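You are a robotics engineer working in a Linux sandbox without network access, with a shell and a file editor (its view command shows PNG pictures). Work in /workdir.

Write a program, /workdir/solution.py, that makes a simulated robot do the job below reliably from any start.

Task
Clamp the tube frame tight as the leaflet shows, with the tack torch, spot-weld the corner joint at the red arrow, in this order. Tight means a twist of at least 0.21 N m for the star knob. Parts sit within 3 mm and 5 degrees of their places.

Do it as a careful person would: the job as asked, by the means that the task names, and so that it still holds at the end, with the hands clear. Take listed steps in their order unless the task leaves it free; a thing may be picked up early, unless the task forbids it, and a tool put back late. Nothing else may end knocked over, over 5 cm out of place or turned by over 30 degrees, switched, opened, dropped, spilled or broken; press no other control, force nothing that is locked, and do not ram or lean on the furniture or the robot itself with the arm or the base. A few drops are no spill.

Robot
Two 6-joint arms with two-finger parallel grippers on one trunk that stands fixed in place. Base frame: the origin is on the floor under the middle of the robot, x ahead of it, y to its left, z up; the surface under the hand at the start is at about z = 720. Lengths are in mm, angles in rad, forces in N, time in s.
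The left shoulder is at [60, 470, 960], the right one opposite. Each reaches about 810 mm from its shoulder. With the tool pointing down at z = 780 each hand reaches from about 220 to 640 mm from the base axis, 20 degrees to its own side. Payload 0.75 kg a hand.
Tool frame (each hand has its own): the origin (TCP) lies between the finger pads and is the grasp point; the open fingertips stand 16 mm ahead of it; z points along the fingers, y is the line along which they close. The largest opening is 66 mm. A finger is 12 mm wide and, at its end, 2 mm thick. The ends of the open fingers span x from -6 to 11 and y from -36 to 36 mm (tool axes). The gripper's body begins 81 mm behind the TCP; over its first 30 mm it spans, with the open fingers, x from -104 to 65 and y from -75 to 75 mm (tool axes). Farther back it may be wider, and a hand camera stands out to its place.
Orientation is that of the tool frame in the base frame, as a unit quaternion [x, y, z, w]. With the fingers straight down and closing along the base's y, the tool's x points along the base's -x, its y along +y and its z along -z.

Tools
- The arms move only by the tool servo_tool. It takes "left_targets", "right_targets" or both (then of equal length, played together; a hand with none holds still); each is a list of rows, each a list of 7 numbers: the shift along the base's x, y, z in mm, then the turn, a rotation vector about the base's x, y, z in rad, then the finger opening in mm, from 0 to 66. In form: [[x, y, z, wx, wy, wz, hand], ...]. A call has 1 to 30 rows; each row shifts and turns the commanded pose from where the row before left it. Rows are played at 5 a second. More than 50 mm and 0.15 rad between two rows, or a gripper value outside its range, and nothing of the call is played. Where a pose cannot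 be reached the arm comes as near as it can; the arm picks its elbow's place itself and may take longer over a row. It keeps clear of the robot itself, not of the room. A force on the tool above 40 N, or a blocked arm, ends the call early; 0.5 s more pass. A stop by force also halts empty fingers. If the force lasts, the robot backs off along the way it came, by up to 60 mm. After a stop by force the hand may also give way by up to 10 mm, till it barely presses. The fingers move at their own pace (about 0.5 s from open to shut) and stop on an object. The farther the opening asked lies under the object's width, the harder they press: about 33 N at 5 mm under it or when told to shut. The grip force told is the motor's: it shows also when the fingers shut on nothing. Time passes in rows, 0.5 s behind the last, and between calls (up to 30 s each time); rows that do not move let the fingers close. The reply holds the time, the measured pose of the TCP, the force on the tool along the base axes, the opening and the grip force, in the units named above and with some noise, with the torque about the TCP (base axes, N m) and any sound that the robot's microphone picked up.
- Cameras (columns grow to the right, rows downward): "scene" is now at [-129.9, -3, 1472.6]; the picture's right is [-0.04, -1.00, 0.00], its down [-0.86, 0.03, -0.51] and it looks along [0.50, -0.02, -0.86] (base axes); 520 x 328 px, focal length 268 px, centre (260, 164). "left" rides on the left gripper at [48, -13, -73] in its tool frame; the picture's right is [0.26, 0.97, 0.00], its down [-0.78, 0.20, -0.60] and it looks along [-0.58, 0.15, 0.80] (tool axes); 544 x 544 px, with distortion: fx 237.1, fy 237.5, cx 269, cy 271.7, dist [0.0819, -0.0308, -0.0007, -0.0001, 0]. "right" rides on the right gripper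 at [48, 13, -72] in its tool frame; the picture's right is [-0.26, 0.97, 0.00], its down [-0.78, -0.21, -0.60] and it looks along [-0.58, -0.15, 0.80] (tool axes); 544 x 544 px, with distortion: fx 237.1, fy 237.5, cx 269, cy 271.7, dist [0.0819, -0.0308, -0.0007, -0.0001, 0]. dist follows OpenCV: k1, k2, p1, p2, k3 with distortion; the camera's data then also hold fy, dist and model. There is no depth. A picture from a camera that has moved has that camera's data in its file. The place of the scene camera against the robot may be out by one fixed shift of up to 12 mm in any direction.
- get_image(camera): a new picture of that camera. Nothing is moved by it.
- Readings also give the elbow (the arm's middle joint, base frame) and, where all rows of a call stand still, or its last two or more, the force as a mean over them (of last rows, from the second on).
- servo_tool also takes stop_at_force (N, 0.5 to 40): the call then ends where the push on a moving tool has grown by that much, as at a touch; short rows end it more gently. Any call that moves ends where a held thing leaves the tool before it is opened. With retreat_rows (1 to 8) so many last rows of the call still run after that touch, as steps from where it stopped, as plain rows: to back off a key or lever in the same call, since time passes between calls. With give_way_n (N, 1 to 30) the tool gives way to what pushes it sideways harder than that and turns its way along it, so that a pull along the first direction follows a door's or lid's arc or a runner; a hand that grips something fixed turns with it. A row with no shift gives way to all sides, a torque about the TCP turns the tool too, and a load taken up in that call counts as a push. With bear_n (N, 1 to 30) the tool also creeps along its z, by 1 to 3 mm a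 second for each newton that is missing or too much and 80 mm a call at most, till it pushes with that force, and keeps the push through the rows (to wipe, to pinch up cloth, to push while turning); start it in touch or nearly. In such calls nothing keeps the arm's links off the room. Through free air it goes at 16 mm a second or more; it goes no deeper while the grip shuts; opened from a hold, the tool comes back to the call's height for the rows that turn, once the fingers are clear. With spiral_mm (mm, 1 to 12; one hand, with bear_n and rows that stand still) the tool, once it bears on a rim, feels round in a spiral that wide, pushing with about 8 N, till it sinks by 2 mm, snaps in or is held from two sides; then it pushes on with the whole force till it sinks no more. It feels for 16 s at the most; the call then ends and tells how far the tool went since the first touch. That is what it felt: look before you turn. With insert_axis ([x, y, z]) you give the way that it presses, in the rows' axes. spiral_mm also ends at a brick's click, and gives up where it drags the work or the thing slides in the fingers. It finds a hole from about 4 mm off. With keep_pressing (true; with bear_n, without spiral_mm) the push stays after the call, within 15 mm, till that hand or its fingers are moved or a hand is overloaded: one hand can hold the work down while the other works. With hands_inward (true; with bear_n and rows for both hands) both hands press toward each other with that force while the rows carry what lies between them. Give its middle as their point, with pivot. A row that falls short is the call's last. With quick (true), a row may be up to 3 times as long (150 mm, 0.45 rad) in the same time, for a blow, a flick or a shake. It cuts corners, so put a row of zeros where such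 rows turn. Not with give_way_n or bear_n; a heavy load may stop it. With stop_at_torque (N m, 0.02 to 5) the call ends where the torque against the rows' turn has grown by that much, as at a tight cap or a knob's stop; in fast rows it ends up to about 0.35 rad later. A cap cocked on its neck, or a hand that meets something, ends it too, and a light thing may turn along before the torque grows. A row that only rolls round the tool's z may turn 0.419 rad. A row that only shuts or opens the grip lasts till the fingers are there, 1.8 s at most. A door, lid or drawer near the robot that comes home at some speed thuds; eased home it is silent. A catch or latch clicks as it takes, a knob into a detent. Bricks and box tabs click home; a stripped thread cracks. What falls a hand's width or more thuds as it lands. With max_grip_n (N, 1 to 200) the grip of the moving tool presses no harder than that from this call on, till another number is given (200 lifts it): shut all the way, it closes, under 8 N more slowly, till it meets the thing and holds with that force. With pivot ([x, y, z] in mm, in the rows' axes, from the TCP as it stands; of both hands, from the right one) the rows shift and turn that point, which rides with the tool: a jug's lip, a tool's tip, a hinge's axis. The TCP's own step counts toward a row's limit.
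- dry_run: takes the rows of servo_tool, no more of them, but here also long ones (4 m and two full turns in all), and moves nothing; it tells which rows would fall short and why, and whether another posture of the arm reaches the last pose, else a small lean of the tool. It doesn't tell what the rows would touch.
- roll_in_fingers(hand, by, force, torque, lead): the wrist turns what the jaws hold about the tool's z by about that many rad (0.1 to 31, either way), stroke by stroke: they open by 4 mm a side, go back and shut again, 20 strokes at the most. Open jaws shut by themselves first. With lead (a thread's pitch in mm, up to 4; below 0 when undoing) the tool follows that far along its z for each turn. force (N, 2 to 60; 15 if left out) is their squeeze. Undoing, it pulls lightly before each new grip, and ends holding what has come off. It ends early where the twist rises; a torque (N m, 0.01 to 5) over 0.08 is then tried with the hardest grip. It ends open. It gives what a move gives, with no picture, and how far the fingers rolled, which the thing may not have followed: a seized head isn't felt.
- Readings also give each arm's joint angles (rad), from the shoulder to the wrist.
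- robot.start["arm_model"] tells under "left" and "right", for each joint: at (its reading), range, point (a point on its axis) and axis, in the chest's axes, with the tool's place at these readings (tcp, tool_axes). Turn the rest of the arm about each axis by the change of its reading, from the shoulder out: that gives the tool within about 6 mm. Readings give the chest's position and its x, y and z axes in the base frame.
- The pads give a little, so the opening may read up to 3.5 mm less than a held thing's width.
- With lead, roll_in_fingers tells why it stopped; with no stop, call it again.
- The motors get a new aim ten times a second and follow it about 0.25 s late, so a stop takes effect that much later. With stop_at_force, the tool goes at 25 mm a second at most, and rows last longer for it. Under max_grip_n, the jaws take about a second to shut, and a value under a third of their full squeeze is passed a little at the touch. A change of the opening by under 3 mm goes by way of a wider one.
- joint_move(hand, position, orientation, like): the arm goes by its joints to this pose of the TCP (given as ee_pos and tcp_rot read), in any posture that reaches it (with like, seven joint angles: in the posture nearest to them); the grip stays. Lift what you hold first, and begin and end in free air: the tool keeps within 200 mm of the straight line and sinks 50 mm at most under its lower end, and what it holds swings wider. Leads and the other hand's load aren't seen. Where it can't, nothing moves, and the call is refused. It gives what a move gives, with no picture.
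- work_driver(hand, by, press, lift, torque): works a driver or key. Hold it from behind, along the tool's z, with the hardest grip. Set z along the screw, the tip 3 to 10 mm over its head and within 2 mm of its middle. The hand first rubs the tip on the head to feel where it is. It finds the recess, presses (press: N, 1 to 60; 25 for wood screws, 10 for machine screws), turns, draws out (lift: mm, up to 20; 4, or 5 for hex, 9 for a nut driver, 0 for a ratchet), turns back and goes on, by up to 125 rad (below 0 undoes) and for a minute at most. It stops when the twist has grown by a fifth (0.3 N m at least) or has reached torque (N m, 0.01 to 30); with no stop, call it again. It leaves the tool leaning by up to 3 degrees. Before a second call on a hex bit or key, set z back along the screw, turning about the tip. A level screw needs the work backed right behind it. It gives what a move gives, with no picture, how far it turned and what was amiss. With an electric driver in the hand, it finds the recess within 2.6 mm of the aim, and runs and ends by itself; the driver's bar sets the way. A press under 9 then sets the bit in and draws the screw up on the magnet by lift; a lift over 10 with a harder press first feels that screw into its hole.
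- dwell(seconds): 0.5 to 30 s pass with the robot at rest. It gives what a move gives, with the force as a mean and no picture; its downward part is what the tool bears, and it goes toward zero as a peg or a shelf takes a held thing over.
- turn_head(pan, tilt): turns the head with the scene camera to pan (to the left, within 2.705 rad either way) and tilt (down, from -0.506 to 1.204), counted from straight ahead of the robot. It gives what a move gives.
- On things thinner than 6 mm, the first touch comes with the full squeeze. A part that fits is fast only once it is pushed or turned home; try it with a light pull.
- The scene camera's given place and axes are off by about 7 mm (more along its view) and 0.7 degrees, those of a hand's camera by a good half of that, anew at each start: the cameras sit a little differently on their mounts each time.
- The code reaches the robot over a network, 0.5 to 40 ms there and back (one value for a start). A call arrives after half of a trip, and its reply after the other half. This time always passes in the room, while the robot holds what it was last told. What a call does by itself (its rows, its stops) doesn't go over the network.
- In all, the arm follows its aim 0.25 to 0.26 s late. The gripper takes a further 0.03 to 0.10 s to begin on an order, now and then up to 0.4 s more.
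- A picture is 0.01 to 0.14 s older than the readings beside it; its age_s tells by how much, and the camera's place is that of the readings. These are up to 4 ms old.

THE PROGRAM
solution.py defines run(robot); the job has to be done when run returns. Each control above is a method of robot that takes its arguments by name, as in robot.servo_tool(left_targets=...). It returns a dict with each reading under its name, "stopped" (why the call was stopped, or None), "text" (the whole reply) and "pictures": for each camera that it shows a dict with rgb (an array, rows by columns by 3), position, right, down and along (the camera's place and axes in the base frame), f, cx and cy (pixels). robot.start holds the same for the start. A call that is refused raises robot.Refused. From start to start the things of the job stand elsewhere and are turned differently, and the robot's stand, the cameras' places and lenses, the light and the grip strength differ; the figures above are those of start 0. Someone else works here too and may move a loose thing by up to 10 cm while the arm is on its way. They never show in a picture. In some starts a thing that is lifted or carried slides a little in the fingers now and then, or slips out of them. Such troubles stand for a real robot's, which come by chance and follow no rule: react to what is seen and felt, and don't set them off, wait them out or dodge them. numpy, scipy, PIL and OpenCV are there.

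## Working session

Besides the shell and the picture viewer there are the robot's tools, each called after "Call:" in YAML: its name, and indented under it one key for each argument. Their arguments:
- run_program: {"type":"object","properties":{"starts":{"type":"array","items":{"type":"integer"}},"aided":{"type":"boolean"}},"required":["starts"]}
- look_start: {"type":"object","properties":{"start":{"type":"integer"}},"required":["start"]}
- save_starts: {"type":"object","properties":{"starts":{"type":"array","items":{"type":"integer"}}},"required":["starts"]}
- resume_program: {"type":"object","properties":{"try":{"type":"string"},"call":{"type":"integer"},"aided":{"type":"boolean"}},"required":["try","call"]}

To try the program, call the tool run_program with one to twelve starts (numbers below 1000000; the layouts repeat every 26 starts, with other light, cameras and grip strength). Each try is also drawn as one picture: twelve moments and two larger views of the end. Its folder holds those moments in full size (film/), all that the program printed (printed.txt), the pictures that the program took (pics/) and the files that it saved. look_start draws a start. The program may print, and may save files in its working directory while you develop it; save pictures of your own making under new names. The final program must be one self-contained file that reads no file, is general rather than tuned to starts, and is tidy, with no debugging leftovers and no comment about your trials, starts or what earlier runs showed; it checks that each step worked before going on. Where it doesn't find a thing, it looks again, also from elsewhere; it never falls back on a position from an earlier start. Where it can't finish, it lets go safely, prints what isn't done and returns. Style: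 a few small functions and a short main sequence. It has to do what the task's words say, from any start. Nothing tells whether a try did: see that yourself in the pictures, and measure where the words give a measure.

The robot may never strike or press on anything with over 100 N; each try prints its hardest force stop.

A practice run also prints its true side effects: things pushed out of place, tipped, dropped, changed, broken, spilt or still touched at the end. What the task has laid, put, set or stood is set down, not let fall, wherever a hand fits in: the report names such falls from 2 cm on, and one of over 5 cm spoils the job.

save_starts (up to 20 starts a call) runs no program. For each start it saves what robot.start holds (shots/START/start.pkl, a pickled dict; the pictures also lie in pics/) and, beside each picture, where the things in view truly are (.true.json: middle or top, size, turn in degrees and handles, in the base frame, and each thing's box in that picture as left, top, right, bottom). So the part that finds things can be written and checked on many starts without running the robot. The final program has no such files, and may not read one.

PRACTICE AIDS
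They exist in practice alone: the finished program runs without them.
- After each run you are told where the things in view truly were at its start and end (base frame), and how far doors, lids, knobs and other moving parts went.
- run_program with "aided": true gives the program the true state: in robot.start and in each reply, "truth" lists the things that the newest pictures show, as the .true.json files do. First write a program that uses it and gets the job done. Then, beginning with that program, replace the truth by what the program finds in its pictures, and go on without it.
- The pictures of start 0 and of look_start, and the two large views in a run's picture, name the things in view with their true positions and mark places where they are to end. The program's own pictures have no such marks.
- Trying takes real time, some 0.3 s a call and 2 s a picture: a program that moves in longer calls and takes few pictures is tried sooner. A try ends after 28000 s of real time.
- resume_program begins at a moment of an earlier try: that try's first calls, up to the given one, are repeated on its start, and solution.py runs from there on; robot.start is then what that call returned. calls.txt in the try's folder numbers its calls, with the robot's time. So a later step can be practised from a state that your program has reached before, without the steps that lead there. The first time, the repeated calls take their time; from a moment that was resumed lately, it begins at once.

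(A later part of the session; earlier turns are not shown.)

```bash
cd /workdir; cat src/d_arm.py src/e_plan.py
```

```text
# ---------------------------------------------------------------- arms

UPPER_ARM, BEND, FOREARM, HAND = 305.85, 0.196, 300.0, 199.8
REACH, SHOULDER_END, SWIVEL, OPEN = 598.0, 1.215, 2.8, 66.0
STIFFNESS = np.array([1, 6, 5, 0.6, 1, 0.3])
CALIBRATION_PRIOR = np.array([15] * 3 + [0.02] * 3 + [0.04] * 6 + [4] * 3 + [0.007] * 3)
FINGERTIP = shift(2, 0, 16)
FINGER = np.array([(16, -4, 8, 0, 2), (-35, -27, 30, 3, 23), (-55, -27, 30, 5, 25), (-70, -22, 22, 7, 27)])
HAND_BODY = np.concatenate([box_points(half, spacing) + centre for centre, half, spacing in (
    ((0, 0, -86), (23, 76, 14), 12), ((53, 0, -81), (11, 22, 11), 8),
    ((-86, 0, -116), (27, 23, 22), 12), ((0, 0, -165), (38, 38, 60), 25))])
HAND_BOXES = [span(-30, 30, -45, 45, -70, 16), span(-113, 64, -76, 76, -140, -70), span(-40, 40, -40, 40, -230, -140)]
FINGER_POINTS = np.array([(x, y, z) for z, x0, x1, y0, y1 in np.array(
    [np.interp(np.arange(-16, 71, 5), -FINGER[:, 0], column) for column in FINGER.T]).T
    for x in np.linspace(x0, x1, int((x1 - x0) / 7) + 2) for y in (y0, y1)])


def finger(side, width):
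    """Points on one finger, in the tool's frame."""
    return (FINGER_POINTS + [0, width / 2, 0]) * [1, side, 1]


def hand_points(width):
    """Points on the hand and in the space between its fingers."""
    between = FINGER_POINTS[FINGER_POINTS[:, 2] < -8][::2] * [1, 0, 1]
    return np.concatenate([finger(-1, width), finger(1, width), between, HAND_BODY])


def wrist_of(pose):
    return pose[:3, 3] - HAND * pose[:3, 2]


def lead(q, way):
    """How far a joint's aim must lie beyond q, against its sag and against its friction on that way."""
    lever = np.sin(q[1] + BEND)
    friction, sag = np.array([1.8, 12.7 + 11 * lever, 7, 1.5, 4, 2.8]), np.array([0, 13.5 + 19 * lever, 9, 0, 0, 0])
    return (way * friction - sag) / 1000


def line(start, goal, pace):
    """Poses from after one pose straight up to another, `pace` mm apart at most."""
    way, spin = goal[:3, 3] - start[:3, 3], untwist(inv(start) @ goal)[3:]
    count = int(max(norm(way), 200 * norm(spin)) / pace) + 1
    return [shift(*u * way) @ start @ twist([0, 0, 0, *u * spin]) for u in np.arange(1, count + 1) / count]


class Arm:
    """One arm. Its joints stick within a band about their aim, which every move makes up for;
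    its true pose differs from the read one by a model that is fitted to views of the jig."""

    def __init__(self, robot, side):
        self.robot, self.side, self.sign = robot, side, -1 if side == "left" else 1
        self.shoulder = np.add(robot.start["arm_model"][side]["point"][1], robot.start["chest position"])
        self.base = self.fitted_base = self.rough_base = np.eye(4)
        self.offsets, self.views, self.push = np.zeros(6), [], 0
        self.mount = self.read_mount = self.nominal_mount()
        self.grip, self.parked, self.gains = OPEN, False, white_balance(robot.start["pictures"][side])
        self.load, self.hold, self.holds, self.way_back = None, None, [], None
        self.note(robot.start)
        self.anchor()

    def nominal_mount(self):
        right, along = np.array([-0.2564 * self.sign, 0.9666, 0]), np.array([-0.5769, -0.153 * self.sign, 0.8024])
        return frame((48.3, 13 * self.sign, -71.8), right, np.cross(along, right), along)

    def forward(self, q):
        """The tool's pose in the robot's frame as these joint readings tell it."""
        s = self.sign
        return (shift(*self.shoulder) @ rz(s * q[0]) @ ry(q[1] + BEND) @ shift(z=UPPER_ARM) @ ry(q[2] - BEND)
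                @ shift(z=FOREARM) @ rz(s * q[3]) @ ry(q[4]) @ rz(s * q[5]) @ shift(z=HAND))

    def backward(self, pose):
        w = wrist_of(pose) - self.shoulder
        fold = np.arccos(np.clip((w @ w - UPPER_ARM ** 2 - FOREARM ** 2) / (2 * UPPER_ARM * FOREARM), -1, 0.98))
        lean = np.arctan2(norm(w[:2]), w[2]) - np.arctan2(FOREARM * np.sin(fold), UPPER_ARM + FOREARM * np.cos(fold))
        heading = np.arctan2(w[1], w[0])
        m = ry(-lean - fold) @ rz(-heading) @ pose
        return np.array([self.sign * heading, lean - BEND, fold + BEND, self.sign * np.arctan2(m[1, 2], m[0, 2]),
                         np.arccos(np.clip(m[2, 2], -1, 1)), self.sign * np.arctan2(m[2, 1], -m[2, 0])])

    def pose_at(self, q):
        return self.base @ self.forward(q + self.offsets)

    def stretch(self, pose):
        """The joints that a pose would need, and how many mm of reach they leave to the wrist."""
        q = self.backward(inv(self.base) @ pose) - self.offsets
        distance = max(norm(wrist_of(pose) - self.root), norm(wrist_of(self.forward(q)) - self.shoulder))
        return q, min(REACH - distance, UPPER_ARM * np.sin(q[2] - BEND) * (SHOULDER_END - q[1]))

    def joints_for(self, pose):
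        """The joints for a pose. Where the arm is too short for it, the hand leans towards the shoulder."""
        for _ in range(10):
            q, spare = self.stretch(pose)
            if spare > -1:
                break
            axis = np.cross([0, 0, 1], self.root - pose[:3, 3]) @ pose[:3, :3]
            pose = pose @ twist([0, 0, 0, *axis / norm(axis) * min(-spare / HAND, 0.05)])
        return q

    @property
    def pose(self):
        return self.pose_at(self.q)

    @property
    def root(self):
        return apply(self.base, self.shoulder)

    def spare_reach(self, pose, swivel=1.5):
        """By how many mm the arm could reach farther than this pose; below 0 if it cannot take it."""
        if not 200 < norm(wrist_of(pose) - self.root) < REACH:
            return -1.0
        q, spare = self.stretch(pose)
        return spare if abs(q[3]) < swivel and 0.25 < q[4] < 2.1 and abs(q[5]) < 2.92 else -1.0

    def rest_pose(self):
        return self.base @ shift(*self.shoulder + [300, -60 * self.sign, -20]) @ DOWN

    def view_of(self, spot, ahead, aside, height, yaw, lean):
        """A pose near a spot, counted along the way from the shoulder to it, and drawn back into reach."""
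        heading = flat(*spot, 0, np.arctan2(*(spot - self.root[:2])[::-1]))
        poses = [heading @ shift(ahead - back, aside, height) @ ry(-lean * DEG) @ rz(yaw * DEG) @ DOWN
                 for back in range(0, 400, 10)]
        return next((pose for pose in poses if self.spare_reach(pose) > 12), self.rest_pose())

    def way_over(self, start, goal, height, bow):
        """Rows of joint values: straight up to that height, over by the joints, and straight down.
        In its middle the way is drawn `bow` mm towards the robot."""
        up, down = (shift(z=max(height - pose[2, 3], 0)) @ pose for pose in (start, goal))
        a, b = self.joints_for(up), self.joints_for(down)
        count = int(max(norm(up[:3, 3] - down[:3, 3]) / 36, abs(b - a).max() / 0.13) + bow / 25) + 2
        shares = np.linspace(0, 1, count + 1)[1:]
        shares = (shares + shares ** 2 * (3 - 2 * shares)) / 2
        over = [a + (b - a) * u for u in shares]
        if bow:
            over = [self.joints_for(shift(x=-bow * np.sin(np.pi * u)) @ self.pose_at(q)) for q, u in zip(over, shares)]
        rise, sink = ([self.joints_for(pose) for pose in line(*ends, 18)] for ends in ((start, up), (down, goal)))
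        return rise + over + sink

    def note(self, reply):
        self.reply, self.width = reply, reply[self.side + "_grip_width"]
        read = shift(*reply[self.side + "_ee_pos"])
        read[:3, :3] = Rotation.from_quat(reply[self.side + "_tcp_rot"]).as_matrix()
        self.q = self.backward(read)
        self.twist = float(np.dot(reply[self.side + "_ft_torque"], read[:3, 2]))
        self.place_load()

    def place_load(self):
        if self.load:
            self.load.pose = self.pose @ self.hold

    def anchor(self, aim=None):
        """Starts afresh from where the arm is; the robot's own aim is known only if it is given."""
        self.aim, self.aim_known = self.forward(self.q) if aim is None else aim, aim is not None
        self.target, self.farthest, self.way, self.bias = self.q, self.q, np.zeros(6), np.zeros(6)

    def yielding(self, q):
        """The change of the joints' aims that pushes straight down, for each mm that the tool would give."""
        drop = np.array([(self.forward(q) - self.forward(q + step))[2, 3] for step in np.eye(6) / 1000]) * 1000
        return drop / STIFFNESS / (drop @ (drop / STIFFNESS))

    def rows_for(self, joints):
        """The rows that bring the joints' aims to these values."""
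        joints[1:3] = min(joints[1], SHOULDER_END), max(joints[2], BEND + 0.15)
        aim = self.forward(joints)
        step = np.r_[aim[:3, 3] - self.aim[:3, 3], untwist(aim @ inv(self.aim))[3:]]
        count = int(max(norm(step[:3]) / 48, norm(step[3:]) / 0.145)) + 1
        self.aim = aim
        return [[*step / count, self.grip]] * count

    def rows_to(self, q):
        self.target = q
        return self.rows_for(q + self.bias + lead(q, self.way) + self.push * self.yielding(q))

    def send(self, rows):
        """Plays rows. Gives True unless they were cut short."""
        for first in range(0, len(rows), 30):
            targets = [[float(v) for v in row] for row in rows[first:first + 30]]
            self.note(self.robot.servo_tool(**{self.side + "_targets": targets}))
            cut = self.reply["stopped"] or "out of reach" in self.reply["text"]
            if cut:
                log("cut short", self.side, self.reply["stopped"], self.reply["text"].split("\n")[0])  #DBG
                self.anchor()
            if self.load and self.width < 2 * self.load.half[1] - 9:
                part, self.load = self.load, None
                part.lost = True
                raise Again(f"the {part.kind} slipped out")
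            if cut:
                return False
        return True

    def rows_along(self, joints):
        rows = []
        for q in joints:
            turned = np.where(abs(q - self.farthest) > 0.0012, np.sign(q - self.farthest), self.way)
            self.farthest = np.where(turned * (q - self.farthest) > 0, q, self.farthest)
            shoulder_turned, self.way = turned[1] != self.way[1], turned
            if shoulder_turned:
                rows += self.rows_to(self.target)
            rows += self.rows_to(q)
        return rows

    def play(self, joints, free=True):
        """Goes through rows of joint values. In free air, what is left of the error is learnt."""
        self.parked = False
        done = self.send(self.rows_along(joints) + [[0] * 6 + [self.grip]] * free)
        if done and free:
            self.bias = np.clip(self.bias + 0.55 * (self.target - self.q), -0.12, 0.12)
        return done

    def straight(self, goals, pace):
        """Rows of joint values along straight lines through world poses, at `pace` mm a row."""
        poses = [self.pose_at(self.target)]
        for goal in goals:
            poses += line(poses[-1], goal, pace)
        return [self.joints_for(pose) for pose in poses[1:]]

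    def go(self, *goals, pace=12.0, free=True):
        return self.play(self.straight(goals, pace), free)

    def settle(self, goal, tolerance, tries=4):
        """Goes to a pose, again and again till the tool is within the tolerances along its own axes.
        Gives False if something holds it far off."""
        for attempt in range(tries):
            self.go(goal)
            error = abs(apply(inv(goal), self.pose[:3, 3]))
            if (error < tolerance).all() or attempt and error.max() > 6:
                break
        return error.max() < 6

    def relax(self):
        """Stays where it is, with the joints' friction left to hold it against a push from any side."""
        self.way, self.farthest = np.zeros(6), self.q
        self.send(self.rows_to(self.q))

    def ease(self):
        """Stays where it is, and takes back as much of its push as goes beyond the joints' friction."""
        low, high = (self.q + lead(self.q, way) + way * np.maximum(way * self.bias, 0) for way in (-1, 1))
        self.target = self.farthest = self.q
        self.send(self.rows_for(np.clip(self.backward(self.aim), low, high)))

    def set_grip(self, width, rows=4):
        self.grip = float(np.clip(width, 0, OPEN))
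        return self.send([[0] * 6 + [self.grip]] * rows)

    def wait(self, seconds):
        self.note(self.robot.dwell(seconds=seconds))

    def jump(self, pose):
        """Moves by the robot's own planner, after which its aim is known."""
        q = self.joints_for(pose)
        aim = self.forward(q + lead(q, 0))
        self.note(self.robot.joint_move(hand=self.side, position=aim[:3, 3].tolist(),
                                        orientation=Rotation.from_matrix(aim[:3, :3]).as_quat().tolist(),
                                        like=np.insert(q, 2, 0).tolist()))
        self.anchor(aim)

    def picture(self):
        pic = Picture(self.robot.get_image(camera=self.side)["pictures"][self.side], self.gains)
        self.q = self.backward(pic.read @ inv(self.read_mount))
        pic.pose = self.pose @ self.mount
        for side in (-1, 1):
            points = apply(inv(self.mount), finger(side, self.width + 0.7))
            for near in (points[:len(points) // 2], points[len(points) // 3:]):
                hull = cv2.convexHull(pic.pixels(near[near[:, 2] > 5]).round().astype(np.int32))
                cv2.fillConvexPoly(pic.hidden, hull, 1.0)
        pic.hidden = cv2.dilate(pic.hidden, np.ones((3, 3)))
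        return pic

    def calibrate(self, pic, spread):
        """Adds a view of the jig, and fits base, joint offsets and camera mount to all views."""
        def errors(y):
            x = y * CALIBRATION_PRIOR
            self.base, self.offsets = twist(x[:6]) @ self.rough_base, x[6:12]
            self.mount = self.read_mount @ twist(x[12:])
            return np.concatenate([weight @ untwist(inv(pose) @ self.pose_at(q) @ self.mount)
                                   for q, pose, weight in self.views] + [y])

        noise = spread + np.diag([0.5] * 3 + [0.0018] * 3) ** 2
        self.views.append((self.q, pic.pose, np.linalg.cholesky(inv(noise)).T))
        errors(least_squares(errors, np.zeros(18), loss="soft_l1", f_scale=2.0).x)
        self.fitted_base = self.base


# ---------------------------------------------------------------- planning

STUD_TOP = 40.0
STUDS = [span(-4, 4, y - 4, y + 4, 0, STUD_TOP) for y in (-100, 100)]
PLATE = span(-135, 135, -190, 190, TABLE, 0)
JIG = [PLATE] + [span(*block, 0, BLOCK_TOP) for block in BLOCKS]
GROUND = [span(-195, 530, -615, 615, -60, TABLE - 5), PLATE, span(-113.5, 113.5, -173.5, 173.5, TABLE, 3)]
SURROUNDINGS = [span(272, 500, 50, 490, TABLE, 400), span(335, 600, -620, -290, TABLE, 400),
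                span(520, 700, -900, 900, TABLE, 900)]
BUTTON_BOX = [span(-42, 22, -38, 34, -45, -3), span(-18, 12, -14, 14, -3, 7)]
TRUNK = [span(-300, 195, -620, 620, 0, 835), span(-60, 165, 365, 575, 0, 1000), span(-60, 165, -575, -365, 0, 1000)]
STAND = [span(-73, 71, -32, 32, -103, -96), *(span(x - 6, x + 6, -28, 28, -103, -3) for x in (-50, 50))]
GRIP_DEPTH = {"clamp bar": 8.0, "star knob": 15.0}
RESTS = ([(-58, y, np.pi / 2) for y in (0, -50, 50, -100, 100)] + [(x, 0, 0) for x in (-28, 0, 28)]
         + [(-65, y, (-1) ** k * np.pi / 4) for k, y in enumerate(range(125, -126, -50))]
         + [(-163, y, np.pi / 2) for y in (0, -80, 80)])
FINGER_GAP, HOVER, STROKE, REGRASP_COST, EDGE_COST = 4.0, 28.0, np.pi / 3, 7.0, 5.0
UP = np.array([0, 0, HOVER])


def clearance(points, boxes):
    """The least distance between the points and the boxes."""
    low, high = points.min(0), points.max(0)
    near = [box for box in boxes
            if (abs(box[0][:3, 3] - (low + high) / 2) < (high - low) / 2 + abs(box[0][:3, :3]) @ box[1] + 30).all()]
    return min([30.0] + [distance_to(box, points).min() for box in near])


def grasps(part):
    """Ways to hold a part by its top: (cost, the tool's pose in the part's frame). The hand leans along it."""
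    length, _, top = part.half
    offsets = {160: (0, 25, 50, 70, 90, 110, 125, 140), 79.5: (0, 20, 40, 55), 39.5: (0, 12, 24, 32), 16: (0,)}[length]
    for offset in sorted({*offsets, *(-o for o in offsets)}):
        for lean in (-36, -28, -20, -10, 0, 12, 24, 33, 40, 47, 55, 63):
            depth = GRIP_DEPTH.get(part.kind, 11.0) - 6 * abs(np.sin(lean * DEG))
            grasp = shift(offset, 0, top - depth) @ ry(-lean * DEG) @ DOWN @ inv(FINGERTIP)
            mark = apply(inv(grasp), [-106 if part.kind == "clamp bar" else -length, 0, top])
            unseen = mark[0] - 48 > 0.2 * (mark[2] + 72) and part.kind != "long tube"
            grazing = part.kind == "star knob" and lean > 24
            yield (offset / 45) ** 2 * (1 + length / 160) + ((lean + 5) / 24) ** 2 + unseen + 8 * grazing, grasp


def equal_poses(part, pose):
    """The poses that the part's symmetry makes the same."""
    count = 24 if part.kind == "star knob" else 2
    return [(0.0, pose @ rz(2 * np.pi * k / count)) for k in range(count)]


def skewed_poses(part, pose):
    """Also poses a little off, into which the shutting fingers turn the part."""
    poses = equal_poses(part, pose)
    if part.kind == "star knob":
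        return poses
    yaws = (0, -15, 15, -30, 30) if part.half[0] < 100 else (0,)
    return [(cost + (roll / 6) ** 2 + (yaw / 9) ** 2, p @ rz(yaw * DEG) @ rx(roll * DEG))
            for cost, p in poses for roll in (0, -9, 9, -18, 18) for yaw in yaws]


def opening_for(part, grasp):
    """The opening with which the fingers pass a part, from the tool's pose in the part's frame."""
    if part.kind == "star knob":
        return 2 * (part.half[1] + FINGER_GAP)
    along, _, up = abs(grasp[:3, 1])
    return 2 * (part.half[1] + FINGER_GAP) + 45 * along + 22 * up


class Stop:
    """How a hand takes or leaves a part: the tool's pose there, the shift by which it comes and goes,
    and, if need be, the one by which it first pulls the part from under something."""

    def __init__(self, cost, tool, away, opening, pull=None):
        self.cost, self.tool, self.away, self.opening, self.pull = cost, tool, away, opening, pull


def overhead_of(at, boxes):
    """The boxes that stand high near a pose, with a margin."""
    return [(pose, half + 2) for pose, half in boxes
            if pose[2, 3] > at[2, 3] + 30 and distance_to((pose, half), at[:3, 3]) < 160]


def room_along(points, way, boxes, overhead):
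    """The room that points have among the boxes on that way, and from there straight up past those overhead."""
    swept = [points + u * way for u in (0.25, 0.5, 0.75, 1)]
    rising = [clearance(swept[-1] + [0, 0, z], overhead) for z in range(0, 100, 14) if overhead]
    return min([clearance(np.concatenate(swept), boxes), *rising])


def pulls_for(part, boxes):
    """Where a part cannot be lifted freely, the low shifts after which it can; the shortest first."""
    load, overhead = apply(part.pose, part.points), overhead_of(part.pose, boxes)
    pulls = [np.r_[length * way, 7] for length in (25, 40, 60) for way in circle(8)]
    blocked = room_along(load, UP, overhead, overhead) < 8
    return [pull for pull in pulls if blocked and room_along(load, pull, boxes, overhead) > 5][:8]


def stops_at(arm, tool, part, at, boxes, pulls):
    """The ways to come to a tool's pose, from above or along the fingers, and to go off with the part:
    each with its added cost and the room that it leaves."""
    opening, overhead = opening_for(part, inv(at) @ tool), overhead_of(at, boxes)
    hand, load = apply(tool, hand_points(opening)), apply(at, part.points)
    for extra, away in enumerate((UP, -2 * HOVER * tool[:3, 2] * [1, 1, 0.35])):
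        room = room_along(hand, away, boxes, overhead) if arm.spare_reach(shift(*away) @ tool) >= 0 else -1
        yield Stop(extra, tool, away, opening), min(room, room_along(load, away, overhead, overhead))
        for pull in pulls if room > 0 else ():
            if arm.spare_reach(shift(*pull) @ tool) >= 0:
                yield Stop(extra + 1.5, tool, away, opening, pull), min(room, room_along(hand, pull, boxes, overhead))


def best_stop(arm, part, grasp, poses, at, boxes, sweep=(0,), pulls=()):
    """The best stop for this grasp at one of the poses of a part that lies `at`; None if there is none.
    `sweep` gives the turns about the vertical that the hand must be able to make there."""
    best = Stop(np.inf, None, None, None)
    for cost, pose in sorted(poses, key=lambda item: item[0]):
        tool = pose @ grasp
        if cost > best.cost or norm(wrist_of(tool) - arm.root) > REACH:
            continue
        tools = [pose @ rz(angle) @ grasp for angle in sweep]
        spare = min(arm.spare_reach(shift(z=z) @ t) for t in tools for z in (0, HOVER))
        cost += 6 * np.exp(-spare / 6) + 0.15 * abs(arm.joints_for(tool)[5])
        if spare < 0 or cost > best.cost or np.ptp([arm.joints_for(t)[5] for t in tools]) > 3.5:
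            continue
        hand = hand_points(opening_for(part, inv(at) @ tool))
        room = min(clearance(apply(t, hand), boxes) for t in tools)
        for stop, free in stops_at(arm, tool, part, at, boxes, pulls) if room > 0 else ():
            stop.cost += cost + 12 * np.exp(-min(room, free) / 2.5)
            if free > 0 and stop.cost < best.cost:
                best = stop
            if free >= min(room, 8):
                break
    return best if best.cost < np.inf else None


def stop_to_take(arm, part, grasp, boxes, pulls):
    return best_stop(arm, part, grasp, skewed_poses(part, part.pose), part.pose, boxes, pulls=pulls)


def rests_for(part, supports, others):
    """The poses in which the part would lie steady and free, to be taken anew."""
    for place in RESTS:
        rested = lay(part.kind, *place, supports)
        bottom, spread = rested.pose[2, 3] - part.half[2], grid(*[np.linspace(-1, 1, 21)] * 2, [0])
        borne = spread[heights_under(apply(rested.pose, spread * part.half), supports) > bottom - 1, :2]
        around = apply(rested.pose, spread * (part.half + 6))
        if (min(*borne.max(0), *-borne.min(0)) > 0.35 and heights_under(around, supports).max() < bottom + 1
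                and clearance(around, others) > 4 and norm(rested.pose[:2, 3] - part.pose[:2, 3]) > 20):
            yield rested.pose


def shoves(arms, part, supports, boxes):
    """The free places to which shut fingers can push a part: the part there, an arm, and its four poses on the way."""
    hand, level = hand_points(0), part.half[2] - GRIP_DEPTH.get(part.kind, 11.0)
    for share, face in itertools.product((1, 2), (0, 2, 1, 3)):
        heading, behind_it = part.pose @ rz(face * np.pi / 2), part.half[face % 2] + 15
        way = heading[:3, 0] * share * (10 + behind_it / 2)
        moved = lay(part.kind, *(part.pose[:3, 3] + way)[:2], yaw_of(part.pose), supports)
        passed = np.concatenate([apply(part.pose, part.points * 0.7) + u * way for u in (0.5, 1)])
        if moved.pose[2, 3] > part.pose[2, 3] + 1 or clearance(passed, boxes) < 0:
            continue
        for lean, yaw, arm in itertools.product((0, 20, -20, 40), range(4), arms):
            start = heading @ shift(-behind_it, 0, level) @ rz(yaw * np.pi / 2) @ ry(-lean * DEG) @ DOWN @ inv(FINGERTIP)
            end = shift(*way + 9 * heading[:3, 0]) @ start
            tools = [shift(z=HOVER) @ start, start, end, shift(z=HOVER) @ shift(*-3 * heading[:3, 0]) @ end]
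            swept = np.concatenate([apply(tool, hand) for tool in (*tools, *line(start, end, 20))])
            if min(map(arm.spare_reach, tools)) > 0 and clearance(swept, boxes) > 1:
                yield moved, (arm, tools)
                break


class Leg:
    """One carry: an arm takes the part with a grasp and leaves it at a pose."""

    def __init__(self, arm, grasp, take, leave, cost):
        self.arm, self.grasp, self.take, self.leave, self.cost = arm, grasp, take, leave, cost


def plan_leg(arms, part, goal, rests, boxes):
    """The first carry on the cheapest way to the goal: straight there, or to one of the rests,
    where the part can be taken anew. Gives it and whether it ends at the goal; None if there is no way."""
    sweep = (0, -STROKE / 2, STROKE / 2) if part.kind == "star knob" else (0,)
    ways, pulls = [], pulls_for(part, boxes)
    for arm, (cost, grasp) in itertools.product(arms, grasps(part)):
        take = stop_to_take(arm, part, grasp, boxes, pulls)
        leave = best_stop(arm, part, grasp, equal_poses(part, goal), goal, boxes, sweep)
        ways.append((arm, grasp, cost, take, leave))
    plans = [(Leg(arm, grasp, take, leave, 2 * cost + take.cost + leave.cost), True)
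             for arm, grasp, cost, take, leave in ways if take and leave]
    for rest in rests:
        if any(leg.cost < REGRASP_COST + 4 for leg, _ in plans):
            break
        first, second = [], []
        for arm, grasp, cost, take, leave in ways:
            stop = best_stop(arm, part, grasp, equal_poses(part, rest), rest, boxes) if take or leave else None
            if stop and take:
                first.append(Leg(arm, grasp, take, stop, cost + take.cost + stop.cost))
            if stop and leave:
                second.append(2 * cost + stop.cost + leave.cost)
        if first and second:
            leg = min(first, key=lambda leg: leg.cost)
            leg.cost += min(second) + REGRASP_COST + EDGE_COST * (distance_to(PLATE, rest[:3, 3] * [1, 1, 0]) > 0)
            plans.append((leg, False))
    return min(plans, key=lambda plan: plan[0].cost, default=None)
```

```bash
cd /workdir; sed -n 28,48p src/c_parts.py; cat src/f_cell.py
```

```text
            self.points = self.points[norm(self.points[:, :2], axis=1) < 17.5]

    @property
    def shape(self):
        return [(np.eye(4), self.half), *(TORCH_ENDS if self.kind == "tack torch" else ())]

    @property
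    def box(self):
        return self.pose, self.half * ([0.9, 0.9, 1] if self.kind == "star knob" else 1)

    @property
    def boxes(self):
        return [self.box] + carried(self.pose, self.shape[1:])

    @property
    def on_table(self):
        return self.pose[2, 3] - self.half[2] < TABLE + 2.5

    def off(self, pose):
        """How far the lower edges of both ends lie from where they would in that pose, along its axes."""
        ends = self.half * [[-1, 0, -1], [1, 0, -1]]


# ---------------------------------------------------------------- the work cell

SCENE_ERROR = np.array([10, 10, 10, 0.012, 0.012, 0.012])
UNCALIBRATED = np.array([15, 15, 15, 0.06, 0.06, 0.06])
CALIBRATED = np.array([1.5, 1.5, 1.5, 0.005, 0.005, 0.005])
ASKEW, SLIDE, FAR_SLIDE, PULLED_BY_LEAD = np.array([(1, 1, 0.3, 0.002, 0.01, 0.01), (1, 0.03, 0.7, 0.001, 0.03, 0.0007),
                                                    (3, 0.3, 1.5, 0.002, 0.08, 0.003), (0, 0.5, 0, 0.01, 0, 0.04)])
JIG_VIEWS = ((-170, 0, 200, 0, 0), (-110, 70, 110, -25, -10), (-110, -70, 110, 25, -10), (-60, 0, 80, 0, 20),
             (-40, -50, 90, 70, 15), (0, 0, 120, 130, 25), (20, 0, 90, 160, 25), (-130, 0, 75, 0, 0),
             (-40, 50, 90, -70, 15), (0, 0, 120, -130, 25))
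SPOTS = np.array([(-90, -340), (-90, -500), (80, -310), (100, -520), (220, -400), (200, -220), (-165, -170), (-70, -290),
                  (-70, -560), (-165, 0), (0, -110), (0, 90), (180, -50), (-110, 270), (100, 270), (-110, 450), (100, 450)])


class Cell:
    """The bench as the robot knows it."""

    def __init__(self, robot):
        self.robot, self.parts, self.gone, self.surveys = robot, [], [], 0
        self.arms = self.left, self.right = [Arm(robot, side) for side in ("left", "right")]
        self.fixed, self.fixtures, self.joint, self.base = [], STUDS, None, np.eye(4)
        self.gains = white_balance(robot.start["pictures"]["scene"])

    def covers(self, without=None):
        """What can hide other things from a camera."""
        return self.fixtures + [box for part in self.parts if part is not without for box in part.boxes]

    def obstacles(self, without=None):
        return self.fixed + self.covers(without)

    def other(self, arm):
        return self.right if arm is self.left else self.left

    def in_way_of(self, arm):
        return self.obstacles(arm.load) + carried(self.other(arm).pose, HAND_BOXES)

    def supports(self):
        return JIG + [part.box for part in self.parts if part.placed]

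    def scene_picture(self):
        pic = Picture(self.robot.get_image(camera="scene")["pictures"]["scene"], self.gains)
        pic.pose = self.base @ pic.read
        return pic

    def find_station(self):
        """Finds the jig, its arrow, the torch and START with the head's camera."""
        for arm in self.arms:
            arm.jump(arm.rest_pose())
            arm.parked = True
        self.base = shift(z=TABLE - BENCH_HEIGHT)
        for pan, tilt in ((None, None), (0, 1.0), (-0.3, 0.9), (0.3, 0.9)):
            if pan is not None:
                self.robot.turn_head(pan=pan, tilt=tilt)
            pic = self.scene_picture()
            if match_blocks(pic, SCENE_ERROR) and track_jig(pic, SCENE_ERROR, reaches=(3, 2, 1.5)) is not None:
                self.joint, torch, button = find_joint(pic), find_torch(pic), find_button(pic)
                if self.joint is not None and torch and button:
                    break
        else:
            raise Failed("the jig with its arrow, the torch and START are not all to be seen")
        self.base, self.parts = pic.pose @ inv(pic.read), [torch]
        for arm in self.arms:
            arm.base = arm.fitted_base = arm.rough_base = self.base
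        self.fixed = GROUND + SURROUNDINGS + carried(self.base, TRUNK)
        self.fixtures = STUDS + carried(torch.pose, STAND) + carried(button.pose, BUTTON_BOX)

    def calibrate(self, arm):
        self.make_room(arm)
        for view in JIG_VIEWS:
            self.travel(arm, arm.view_of((0, 0), *view))
            pic = arm.picture()
            if arm.views or match_blocks(pic, UNCALIBRATED):
                spread = track_jig(pic, UNCALIBRATED)
                log("calib", arm.side, getattr(pic, "info", None), (pic.pose - arm.pose @ arm.mount)[:3, 3])  #DBG
                if spread is not None:
                    arm.calibrate(pic, spread)
        log("calibrated", arm.offsets * 1000, untwist(inv(arm.read_mount) @ arm.mount) * [1, 1, 1, 1000, 1000, 1000])  #DBG
        if len(arm.views) < 6:
            raise Failed(f"the {arm.side} camera does not see the jig well enough")

    def look(self, arm):
        """A picture from the hand. Where it shows the jig, it corrects the arm's pose."""
        base, arm.base = arm.base, arm.fitted_base
        pic = arm.picture()
        if track_jig(pic, CALIBRATED, self.covers(), (6, 3, 1.5)) is None:
            pic.pose = base @ inv(arm.base) @ pic.pose
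        arm.base = pic.pose @ inv(arm.pose @ arm.mount) @ arm.base
        arm.place_load()
        self.robot.note(kind="look", side=arm.side, cam=pic.pose, tool=arm.pose, width=arm.width, mount=arm.mount, parts=[(p.kind, p.pose) for p in self.parts], load=self.parts.index(arm.load) if arm.load in self.parts else None, info=getattr(pic, "info", None))  #DBG
        return pic

    def route(self, arm, goal, width):
        """Rows of joint values that lead to a pose over whatever is in the way, no higher than needed."""
        boxes, points = self.in_way_of(arm), hand_points(width)
        if arm.load:
            points = np.r_[points, apply(arm.hold, arm.load.points)]
        start, ways = arm.pose_at(arm.target), []
        wanted = min(18, *(clearance(apply(pose, points), boxes) - 2 for pose in (start, goal)))
        for bow, height in itertools.product((0, 40, 80), np.arange(min(start[2, 3], goal[2, 3], 290), 300, 15)):
            joints = arm.way_over(start, goal, height, bow)
            lacking = np.maximum([wanted - clearance(apply(arm.pose_at(q), points), boxes) for q in joints], 0)
            ways.append(((lacking ** 3).sum() + (height + bow) / 10, joints))
            if not lacking.any():
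                log("bowed", bow, height) if bow else 0  #DBG
                return joints
        log("tight travel", min(way[0] for way in ways), wanted, [round(clearance(apply(arm.pose_at(q), points), boxes)) for q in min(ways, key=lambda way: way[0])[1]])  #DBG
        return min(ways, key=lambda way: way[0])[1]

    def travel(self, arm, goal, grip=None):
        """Moves to a pose; where the arm is stopped, it rises and sets out anew."""
        arm.grip = arm.grip if grip is None else grip
        for _ in range(3):
            if not arm.aim_known:
                arm.go(shift(z=40) @ arm.pose)
                arm.jump(arm.pose)
            if arm.play(self.route(arm, goal, max(arm.width, arm.grip))):
                return
        raise Failed(f"the {arm.side} arm is blocked")

    def park(self, arm):
        if not arm.parked:
            arm.base = arm.fitted_base
            self.travel(arm, arm.rest_pose(), OPEN)
            arm.parked = True

    def make_room(self, arm):
        self.park(self.other(arm))

    def still_there(self, pic, part):
        if part.placed:
            return "tube" not in part.kind or fills_seat(pic, part)
        return part.kind not in BARS or not part.on_table or fit_lying([pic], part, self.covers(part)) > 0.6

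    def survey(self):
        """Checks that the parts lie where they did, and seeks the others: first where they got lost,
        then with the head's camera, then all over the bench."""
        self.let_go()
        pic = self.scene_picture()
        lost = [part for part in self.parts if part.lost]
        self.gone += lost
        self.parts = [part for part in self.parts if not part.lost]
        self.parts = [part for part in self.parts if self.still_there(pic, part)]
        places = [part.pose[:2, 3] for part in lost]
        self.seek(places)
        self.gather([pic], 1.8)
        if self.missing("tack torch"):
            self.parts += filter(None, [find_torch(pic)])
        self.surveys += 1
        spots = SPOTS + 30 * circle(7)[3 * self.surveys % 7] * (self.surveys > 2)
        self.seek(sorted(spots, key=lambda spot: min([norm(spot - place) for place in places] or [0])))
        log("survey", [(p.kind[:3], *map(round, p.pose[:3, 3]), round(yaw_of(p.pose) / DEG)) for p in self.parts if not p.placed])  #DBG

    def gather(self, pics, least):
        """Adds the missing tubes, or the bar, as far as the pictures show them that clearly.
        Where one got lost, only two pictures count."""
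        for kind in filter(self.missing, BARS):
            supports = JIG + [part.box for part in self.parts if part.kind in BARS]
            for part in find_bars(pics, kind, self.covers(), supports):
                known = any(overlap(part, other) for other in self.parts)
                void = len(pics) == 1 and self.was_lost(part)
                log("found", len(pics), kind, part.pose[:3, 3], round(part.score, 2), known, void, self.robot.truth(part)) if self.gone else 0  #DBG
                if part.score > least and self.missing(kind) and not known and not void:
                    self.parts.append(part)

    def was_lost(self, part):
        return any(norm(part.pose[:3, 3] - other.pose[:3, 3]) < 8 for other in self.gone)

    def view(self, spot, aside=0):
        """A hand's picture of a spot on the bench."""
        arm = self.right if spot[1] < 100 else self.left
        self.make_room(arm)
        poses = [arm.view_of(spot, ahead, aside, 135, -aside / 3, 0) for ahead in range(-45, -300, -40)]
        self.travel(arm, next(pose for pose in [*poses, arm.rest_pose()] if self.free(arm, pose)), OPEN)
        return self.look(arm)

    def free(self, arm, pose, margin=8):
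        return arm.spare_reach(pose) >= 0 and clearance(apply(pose, hand_points(OPEN)), self.in_way_of(arm)) > margin

    def seek(self, spots):
        """Looks at the spots in turn till all parts are known."""
        for spot in spots:
            if not self.right.views or not any(map(self.missing, (*BARS, "star knob"))):
                return
            pics = [self.view(spot, aside) for aside in ((-50, 50) if any(map(self.missing, BARS)) else (0,))]
            self.gather(pics, 1.0)
            for knob in (knob for pic in pics for knob in find_knobs(pic, spot, self.supports(), self.fixtures)):
                known = any(norm((knob.pose - part.pose)[:2, 3]) < 28 for part in self.parts if part.kind == "star knob")
                log("knob?", spot, knob.pose[:2, 3], knob.score, self.robot.truth(knob)) if not known else 0  #DBG
                if self.missing("star knob") and not known:
                    knob.placed = clearance(knob.pose[None, :3, 3], STUDS) < 0.5
                    self.parts.append(knob)

    def missing(self, kind):
        return COUNTS[kind] - sum(part.kind == kind for part in self.parts)

    def in_sight(self, part, camera):
        """Whether most of a part's edges show to a camera in that pose."""
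        edges = apply(part.pose, box_edges(part, apply(inv(part.pose), camera[:3, 3]))[0][:, 0])
        return behind(camera[:3, 3], edges, overhead_of(part.pose, self.covers(part))).mean() < 0.4

    def views(self, arm, part, stop, count):
        """Pictures of the part at a stop, from above it; two are taken from both sides."""
        axis, pics = (stop.tool @ arm.mount)[:3, 2], []
        for aside in (0, -35, 35, -70, 70) if count == 1 else (-35, 35, -70, 70, 0):
            for back in (-60 * axis + [0, 0, 45], -30 * axis + [0, 0, 60], [0, 0, 80], [0, 0, 30] + stop.away):
                pose = shift(*back) @ stop.tool @ shift(y=aside)
                if len(pics) < count and self.free(arm, pose) and self.in_sight(part, pose @ arm.mount):
                    self.travel(arm, pose, OPEN)
                    pics.append(self.look(arm))
                    break
        if not pics:
            self.travel(arm, shift(*stop.away) @ stop.tool, stop.opening)
        return pics or [self.look(arm)]

    def refind(self, pics, part, leniency=0.0):
        """Measures a lying part anew, and gives how it was moved. One that was lost here before may fit less well."""
        if not any(self.in_sight(part, pic.pose) for pic in pics):
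            return np.eye(4)
        before, fits = part.pose, []
        start = lay(part.kind, *before[:2, 3], yaw_of(before), []).pose if part.on_table else before
        least = 0.65 if (part.on_table or part.placed) and not self.was_lost(part) else 0.4
        tries = [(along, "all" if part.on_table else "clear", abs(along) / 200) for along in (0, -6, 6, -12, 12)]
        for along, ends, doubt in tries + [(0, "none", 0.3)] * self.was_lost(part):
            part.pose = start @ shift(x=along)
            fits.append((fit_lying(pics, part, self.covers(part), 8, 10, ends) - doubt, part.pose))
        score, part.pose = max(fits, key=lambda fit: fit[0])
        log("refind", part.kind, np.array([f[0] for f in fits]), getattr(part, "info", None), untwist(inv(before) @ part.pose) * [1, 1, 1, 57, 57, 57], self.robot.truth(part))  #DBG
        if score < least - leniency:
            part.pose, part.lost = before, True
            raise Again(f"the {part.kind} is not where it was")
        return part.pose @ inv(before)

    def inspect(self, arm, part, stop):
        """Checks from close by that a part still lies at a stop, and gives how it was moved."""
        self.make_room(arm)
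        return self.refind(self.views(arm, part, stop, 1 if part.on_table or part.placed else 2), part)

    def watch(self, arm):
        """Measures how the held part sits in the fingers. At first it may sit askew; later it may slide,
        swing or spring back to where it sat before. Gives whether it was seen."""
        pic, part, best = self.look(arm), arm.load, 0.45
        usual = np.maximum(SLIDE if arm.holds else ASKEW, (part.kind == "tack torch") * PULLED_BY_LEAD)
        near = [(hold, usual, (7, 3, 1.5)) for hold in arm.holds[::-1] or [arm.hold]]
        far = [(shift(z=10) @ ry(pitch * DEG) @ shift(z=-10) @ near[0][0], np.maximum(usual, FAR_SLIDE), (16, 7, 3, 1.5))
               for pitch in (0, -7, 7, -14, 14)]
        for index, (hold, sigma, reaches) in enumerate(near + far):
            part.pose = arm.pose @ hold
            score = fit_box([pic], part, sigma, reaches, self.covers(part), "clear") - 0.12 * (index > 0)
            log("watch", index, len(near), round(float(score), 2), getattr(part, "info", None), untwist(inv(arm.pose @ near[0][0]) @ part.pose) * [1, 1, 1, 57, 57, 57], self.robot.truth(part)) if score > best else 0  #DBG
            if score > best:
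                best, arm.hold, anew = score, inv(arm.pose) @ part.pose, index > 0 or not arm.holds
            if best > 0.6:
                break
        if best > 0.45 and anew:
            arm.holds.append(arm.hold)
        arm.place_load()
        return best > 0.45

    def take(self, leg, part):
        """Picks a part up, after a last look at it."""
        arm, stop = leg.arm, leg.take
        self.travel(arm, shift(*stop.away) @ stop.tool, stop.opening)
        tool = self.refind([self.look(arm)], part, 0.15 * (not part.on_table)) @ stop.tool
        arm.settle(shift(*0.8 * stop.away) @ tool, (4, 1.5, 4))
        if not arm.settle(tool, (3, 1.5, 2)):
            arm.go(shift(*stop.away) @ tool)
            raise Again(f"the fingers did not get down to the {part.kind}")
        lying = inv(arm.pose) @ part.pose
        arm.set_grip(0, 1)
        log("gripped", arm.width, untwist(inv(tool) @ arm.pose)[:3], arm.reply[arm.side + "_gripper_force"])  #DBG
        if not -6.5 < arm.width - 2 * part.half[1] < 9:
            part.lost = True
            arm.set_grip(stop.opening, 1)
            arm.go(shift(*stop.away) @ tool)
            raise Again(f"the fingers missed the {part.kind}")
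        arm.load, arm.hold, arm.holds = part, inv(leg.grasp), []
        arm.hold[[0, 2], 3] = lying[[0, 2], 3]
        if stop.pull is not None:
            arm.go(shift(*stop.pull) @ tool, pace=5)
            tool, stop.away = shift(*stop.pull[:2]) @ tool, UP
        arm.way_back = arm.base, Leg(arm, leg.grasp, None, Stop(0, tool, stop.away, stop.opening), 0)
        arm.go(shift(*stop.away) @ tool, pace=8)
        self.watch(arm)

    def steer(self, arm, pose, tolerance, limit=10.0):
        """Lowers the held part to a pose, again and again till its ends are within the tolerances along its axes."""
        for attempt in range(8):
            arm.go(shift(z=7) @ pose @ inv(arm.hold), pose @ inv(arm.hold))
            if not attempt:
                self.watch(arm)
            error = abs(arm.load.off(pose))
            log("steer", arm.load.off(pose).ravel())  #DBG
            if (error < np.array(tolerance) * (1 + attempt / 8)).all():
                return
            if attempt > 2 and error.max() > limit:
                raise Again(f"the {arm.load.kind} does not get to its place as it is held")

    def release(self, arm, stop):
        arm.ease()
        part, arm.load = arm.load, None
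        arm.set_grip(stop.opening, 1)
        arm.go(shift(*stop.away) @ arm.pose, pace=8)
        return part

    def set_down(self, leg):
        """Lays the held part on a rest. Where it lands too high, it is lifted and aimed anew."""
        arm, pose = leg.arm, leg.leave.tool @ inv(leg.grasp)
        for _ in range(3):
            self.travel(arm, shift(*leg.leave.away) @ pose @ inv(arm.hold))
            self.watch(arm)
            self.steer(arm, shift(z=leg.leave.away[2] / 2) @ pose, (3, 2, 5), np.inf)
            arm.go(shift(z=-4) @ pose @ inv(arm.hold), pace=4, free=False)
            log("down", arm.load.off(pose).ravel())  #DBG
            if arm.load.off(pose)[:, 2].mean() < 8:
                break
        self.release(arm, leg.leave).pose = pose

    def put_back(self, arm):
        """Lays the held part where it was taken from."""
        arm.base, leg = arm.way_back
        self.set_down(leg)

    def rests(self, part):
        others = [other.box for other in self.parts if other is not part and not other.placed]
        return rests_for(part, self.supports(), STUDS + others)

    def choose(self, kind, goal):
        """A loose part of this kind, its next carry, and whether that ends at the goal."""
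        for arm in self.arms:
            arm.base = arm.fitted_base
        loose, plans = [part for part in self.parts if part.kind == kind and not part.placed], []
        loose.sort(key=lambda part: norm(part.pose[:2, 3] - goal[:2, 3]) - 40 * part.pose[2, 3])
        for part in loose:
            plan = plan_leg(self.arms, part, goal, self.rests(part), self.obstacles(part))
            plans += [(part, *plan)] if plan else []
            if not part.on_table and not plan:
                self.shove(part, goal)
            if plan and (plan[0].cost < 20 or not part.on_table):
                return plans[-1]
        if plans:
            return min(plans, key=lambda plan: plan[1].cost)
        for part in loose:
            self.shove(part, goal)
        raise Again(f"no {kind} is within reach")

    def shove(self, part, goal):
        """Pushes a part that the fingers cannot get at to where they can, if there is a way."""
        boxes = self.obstacles(part)
        for moved, (arm, tools) in shoves(self.arms, part, self.supports(), boxes):
            if plan_leg(self.arms, moved, goal, self.rests(moved), boxes):
                log("SHOVE", part.kind, part.pose[:3, 3], moved.pose[:3, 3], arm.side, tools[1][:3, 2])  #DBG
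                self.make_room(arm)
                self.travel(arm, tools[0], 0)
                self.look(arm)
                if arm.settle(tools[1], (2, 2, 2)):
                    arm.go(tools[2], pace=4, free=False)
                arm.go(tools[3] @ inv(tools[2]) @ arm.pose)
                part.pose, part.lost = moved.pose, True
                raise Again(f"the {part.kind} had to be pushed clear")

    def lay_flat(self, leg, part):
        """Lays a tube that is held across its corners on a rest, where it falls on a face."""
        stops = [best_stop(leg.arm, part, leg.grasp, equal_poses(part, rest), rest, self.obstacles(part))
                 for rest in self.rests(part)]
        leg.leave = min(filter(None, stops), key=lambda stop: stop.cost, default=leg.leave)
        self.set_down(leg)

    def bring(self, kind, goal, fit):
        """Sees to it that a part of this kind is at the goal, where `fit` puts it in. Gives the part."""
        for part in self.parts:
            if part.placed and norm(part.pose[:3, 3] - goal[:3, 3]) < 12:
                return part
        for _ in range(5):
            part, leg, last = self.choose(kind, goal)
            log("LEG", kind, goal[:2, 3], "from", part.pose[:3, 3].round(), leg.arm.side, "s", (leg.grasp @ FINGERTIP)[0, 3].round(), "lean", (np.arcsin(leg.grasp[0, 2]) / DEG).round(), "cost", np.array([leg.cost, leg.take.cost, leg.leave.cost]), last or (leg.leave.tool @ inv(leg.grasp))[:3, 3])  #DBG
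            self.inspect(leg.arm, part, leg.take)
            boxes = self.obstacles(part)
            leg.take = stop_to_take(leg.arm, part, leg.grasp, boxes, pulls_for(part, boxes))
            log("   take", leg.take and (round(leg.take.cost, 1), leg.take.away, leg.take.pull))  #DBG
            if not leg.take:
                continue
            self.take(leg, part)
            if not last:
                self.set_down(leg)
            elif leg.arm.width > 2 * part.half[1] + 2.5:
                self.lay_flat(leg, part)
            else:
                fit(self, leg)
                part.pose, part.placed = goal, True
                return part
        raise Again(f"the {kind} does not get to its place")

    def let_go(self):
        """Puts back what a hand holds, and takes both hands out of the way."""
        for arm in self.arms:
            if arm.load:
                self.make_room(arm)
                self.put_back(arm)
        for arm in self.arms:
            self.park(arm)

    def persist(self, step, *details):
        """Does a step. After a trouble it looks over the bench and begins the step anew."""
        for attempt in range(10):
            try:
                if attempt:
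                    self.survey()
                return step(self, *details)
            except Again as trouble:
                print(f"Looking again: {trouble}.")
                log("AGAIN", trouble)  #DBG
        raise Failed("too many troubles")
```

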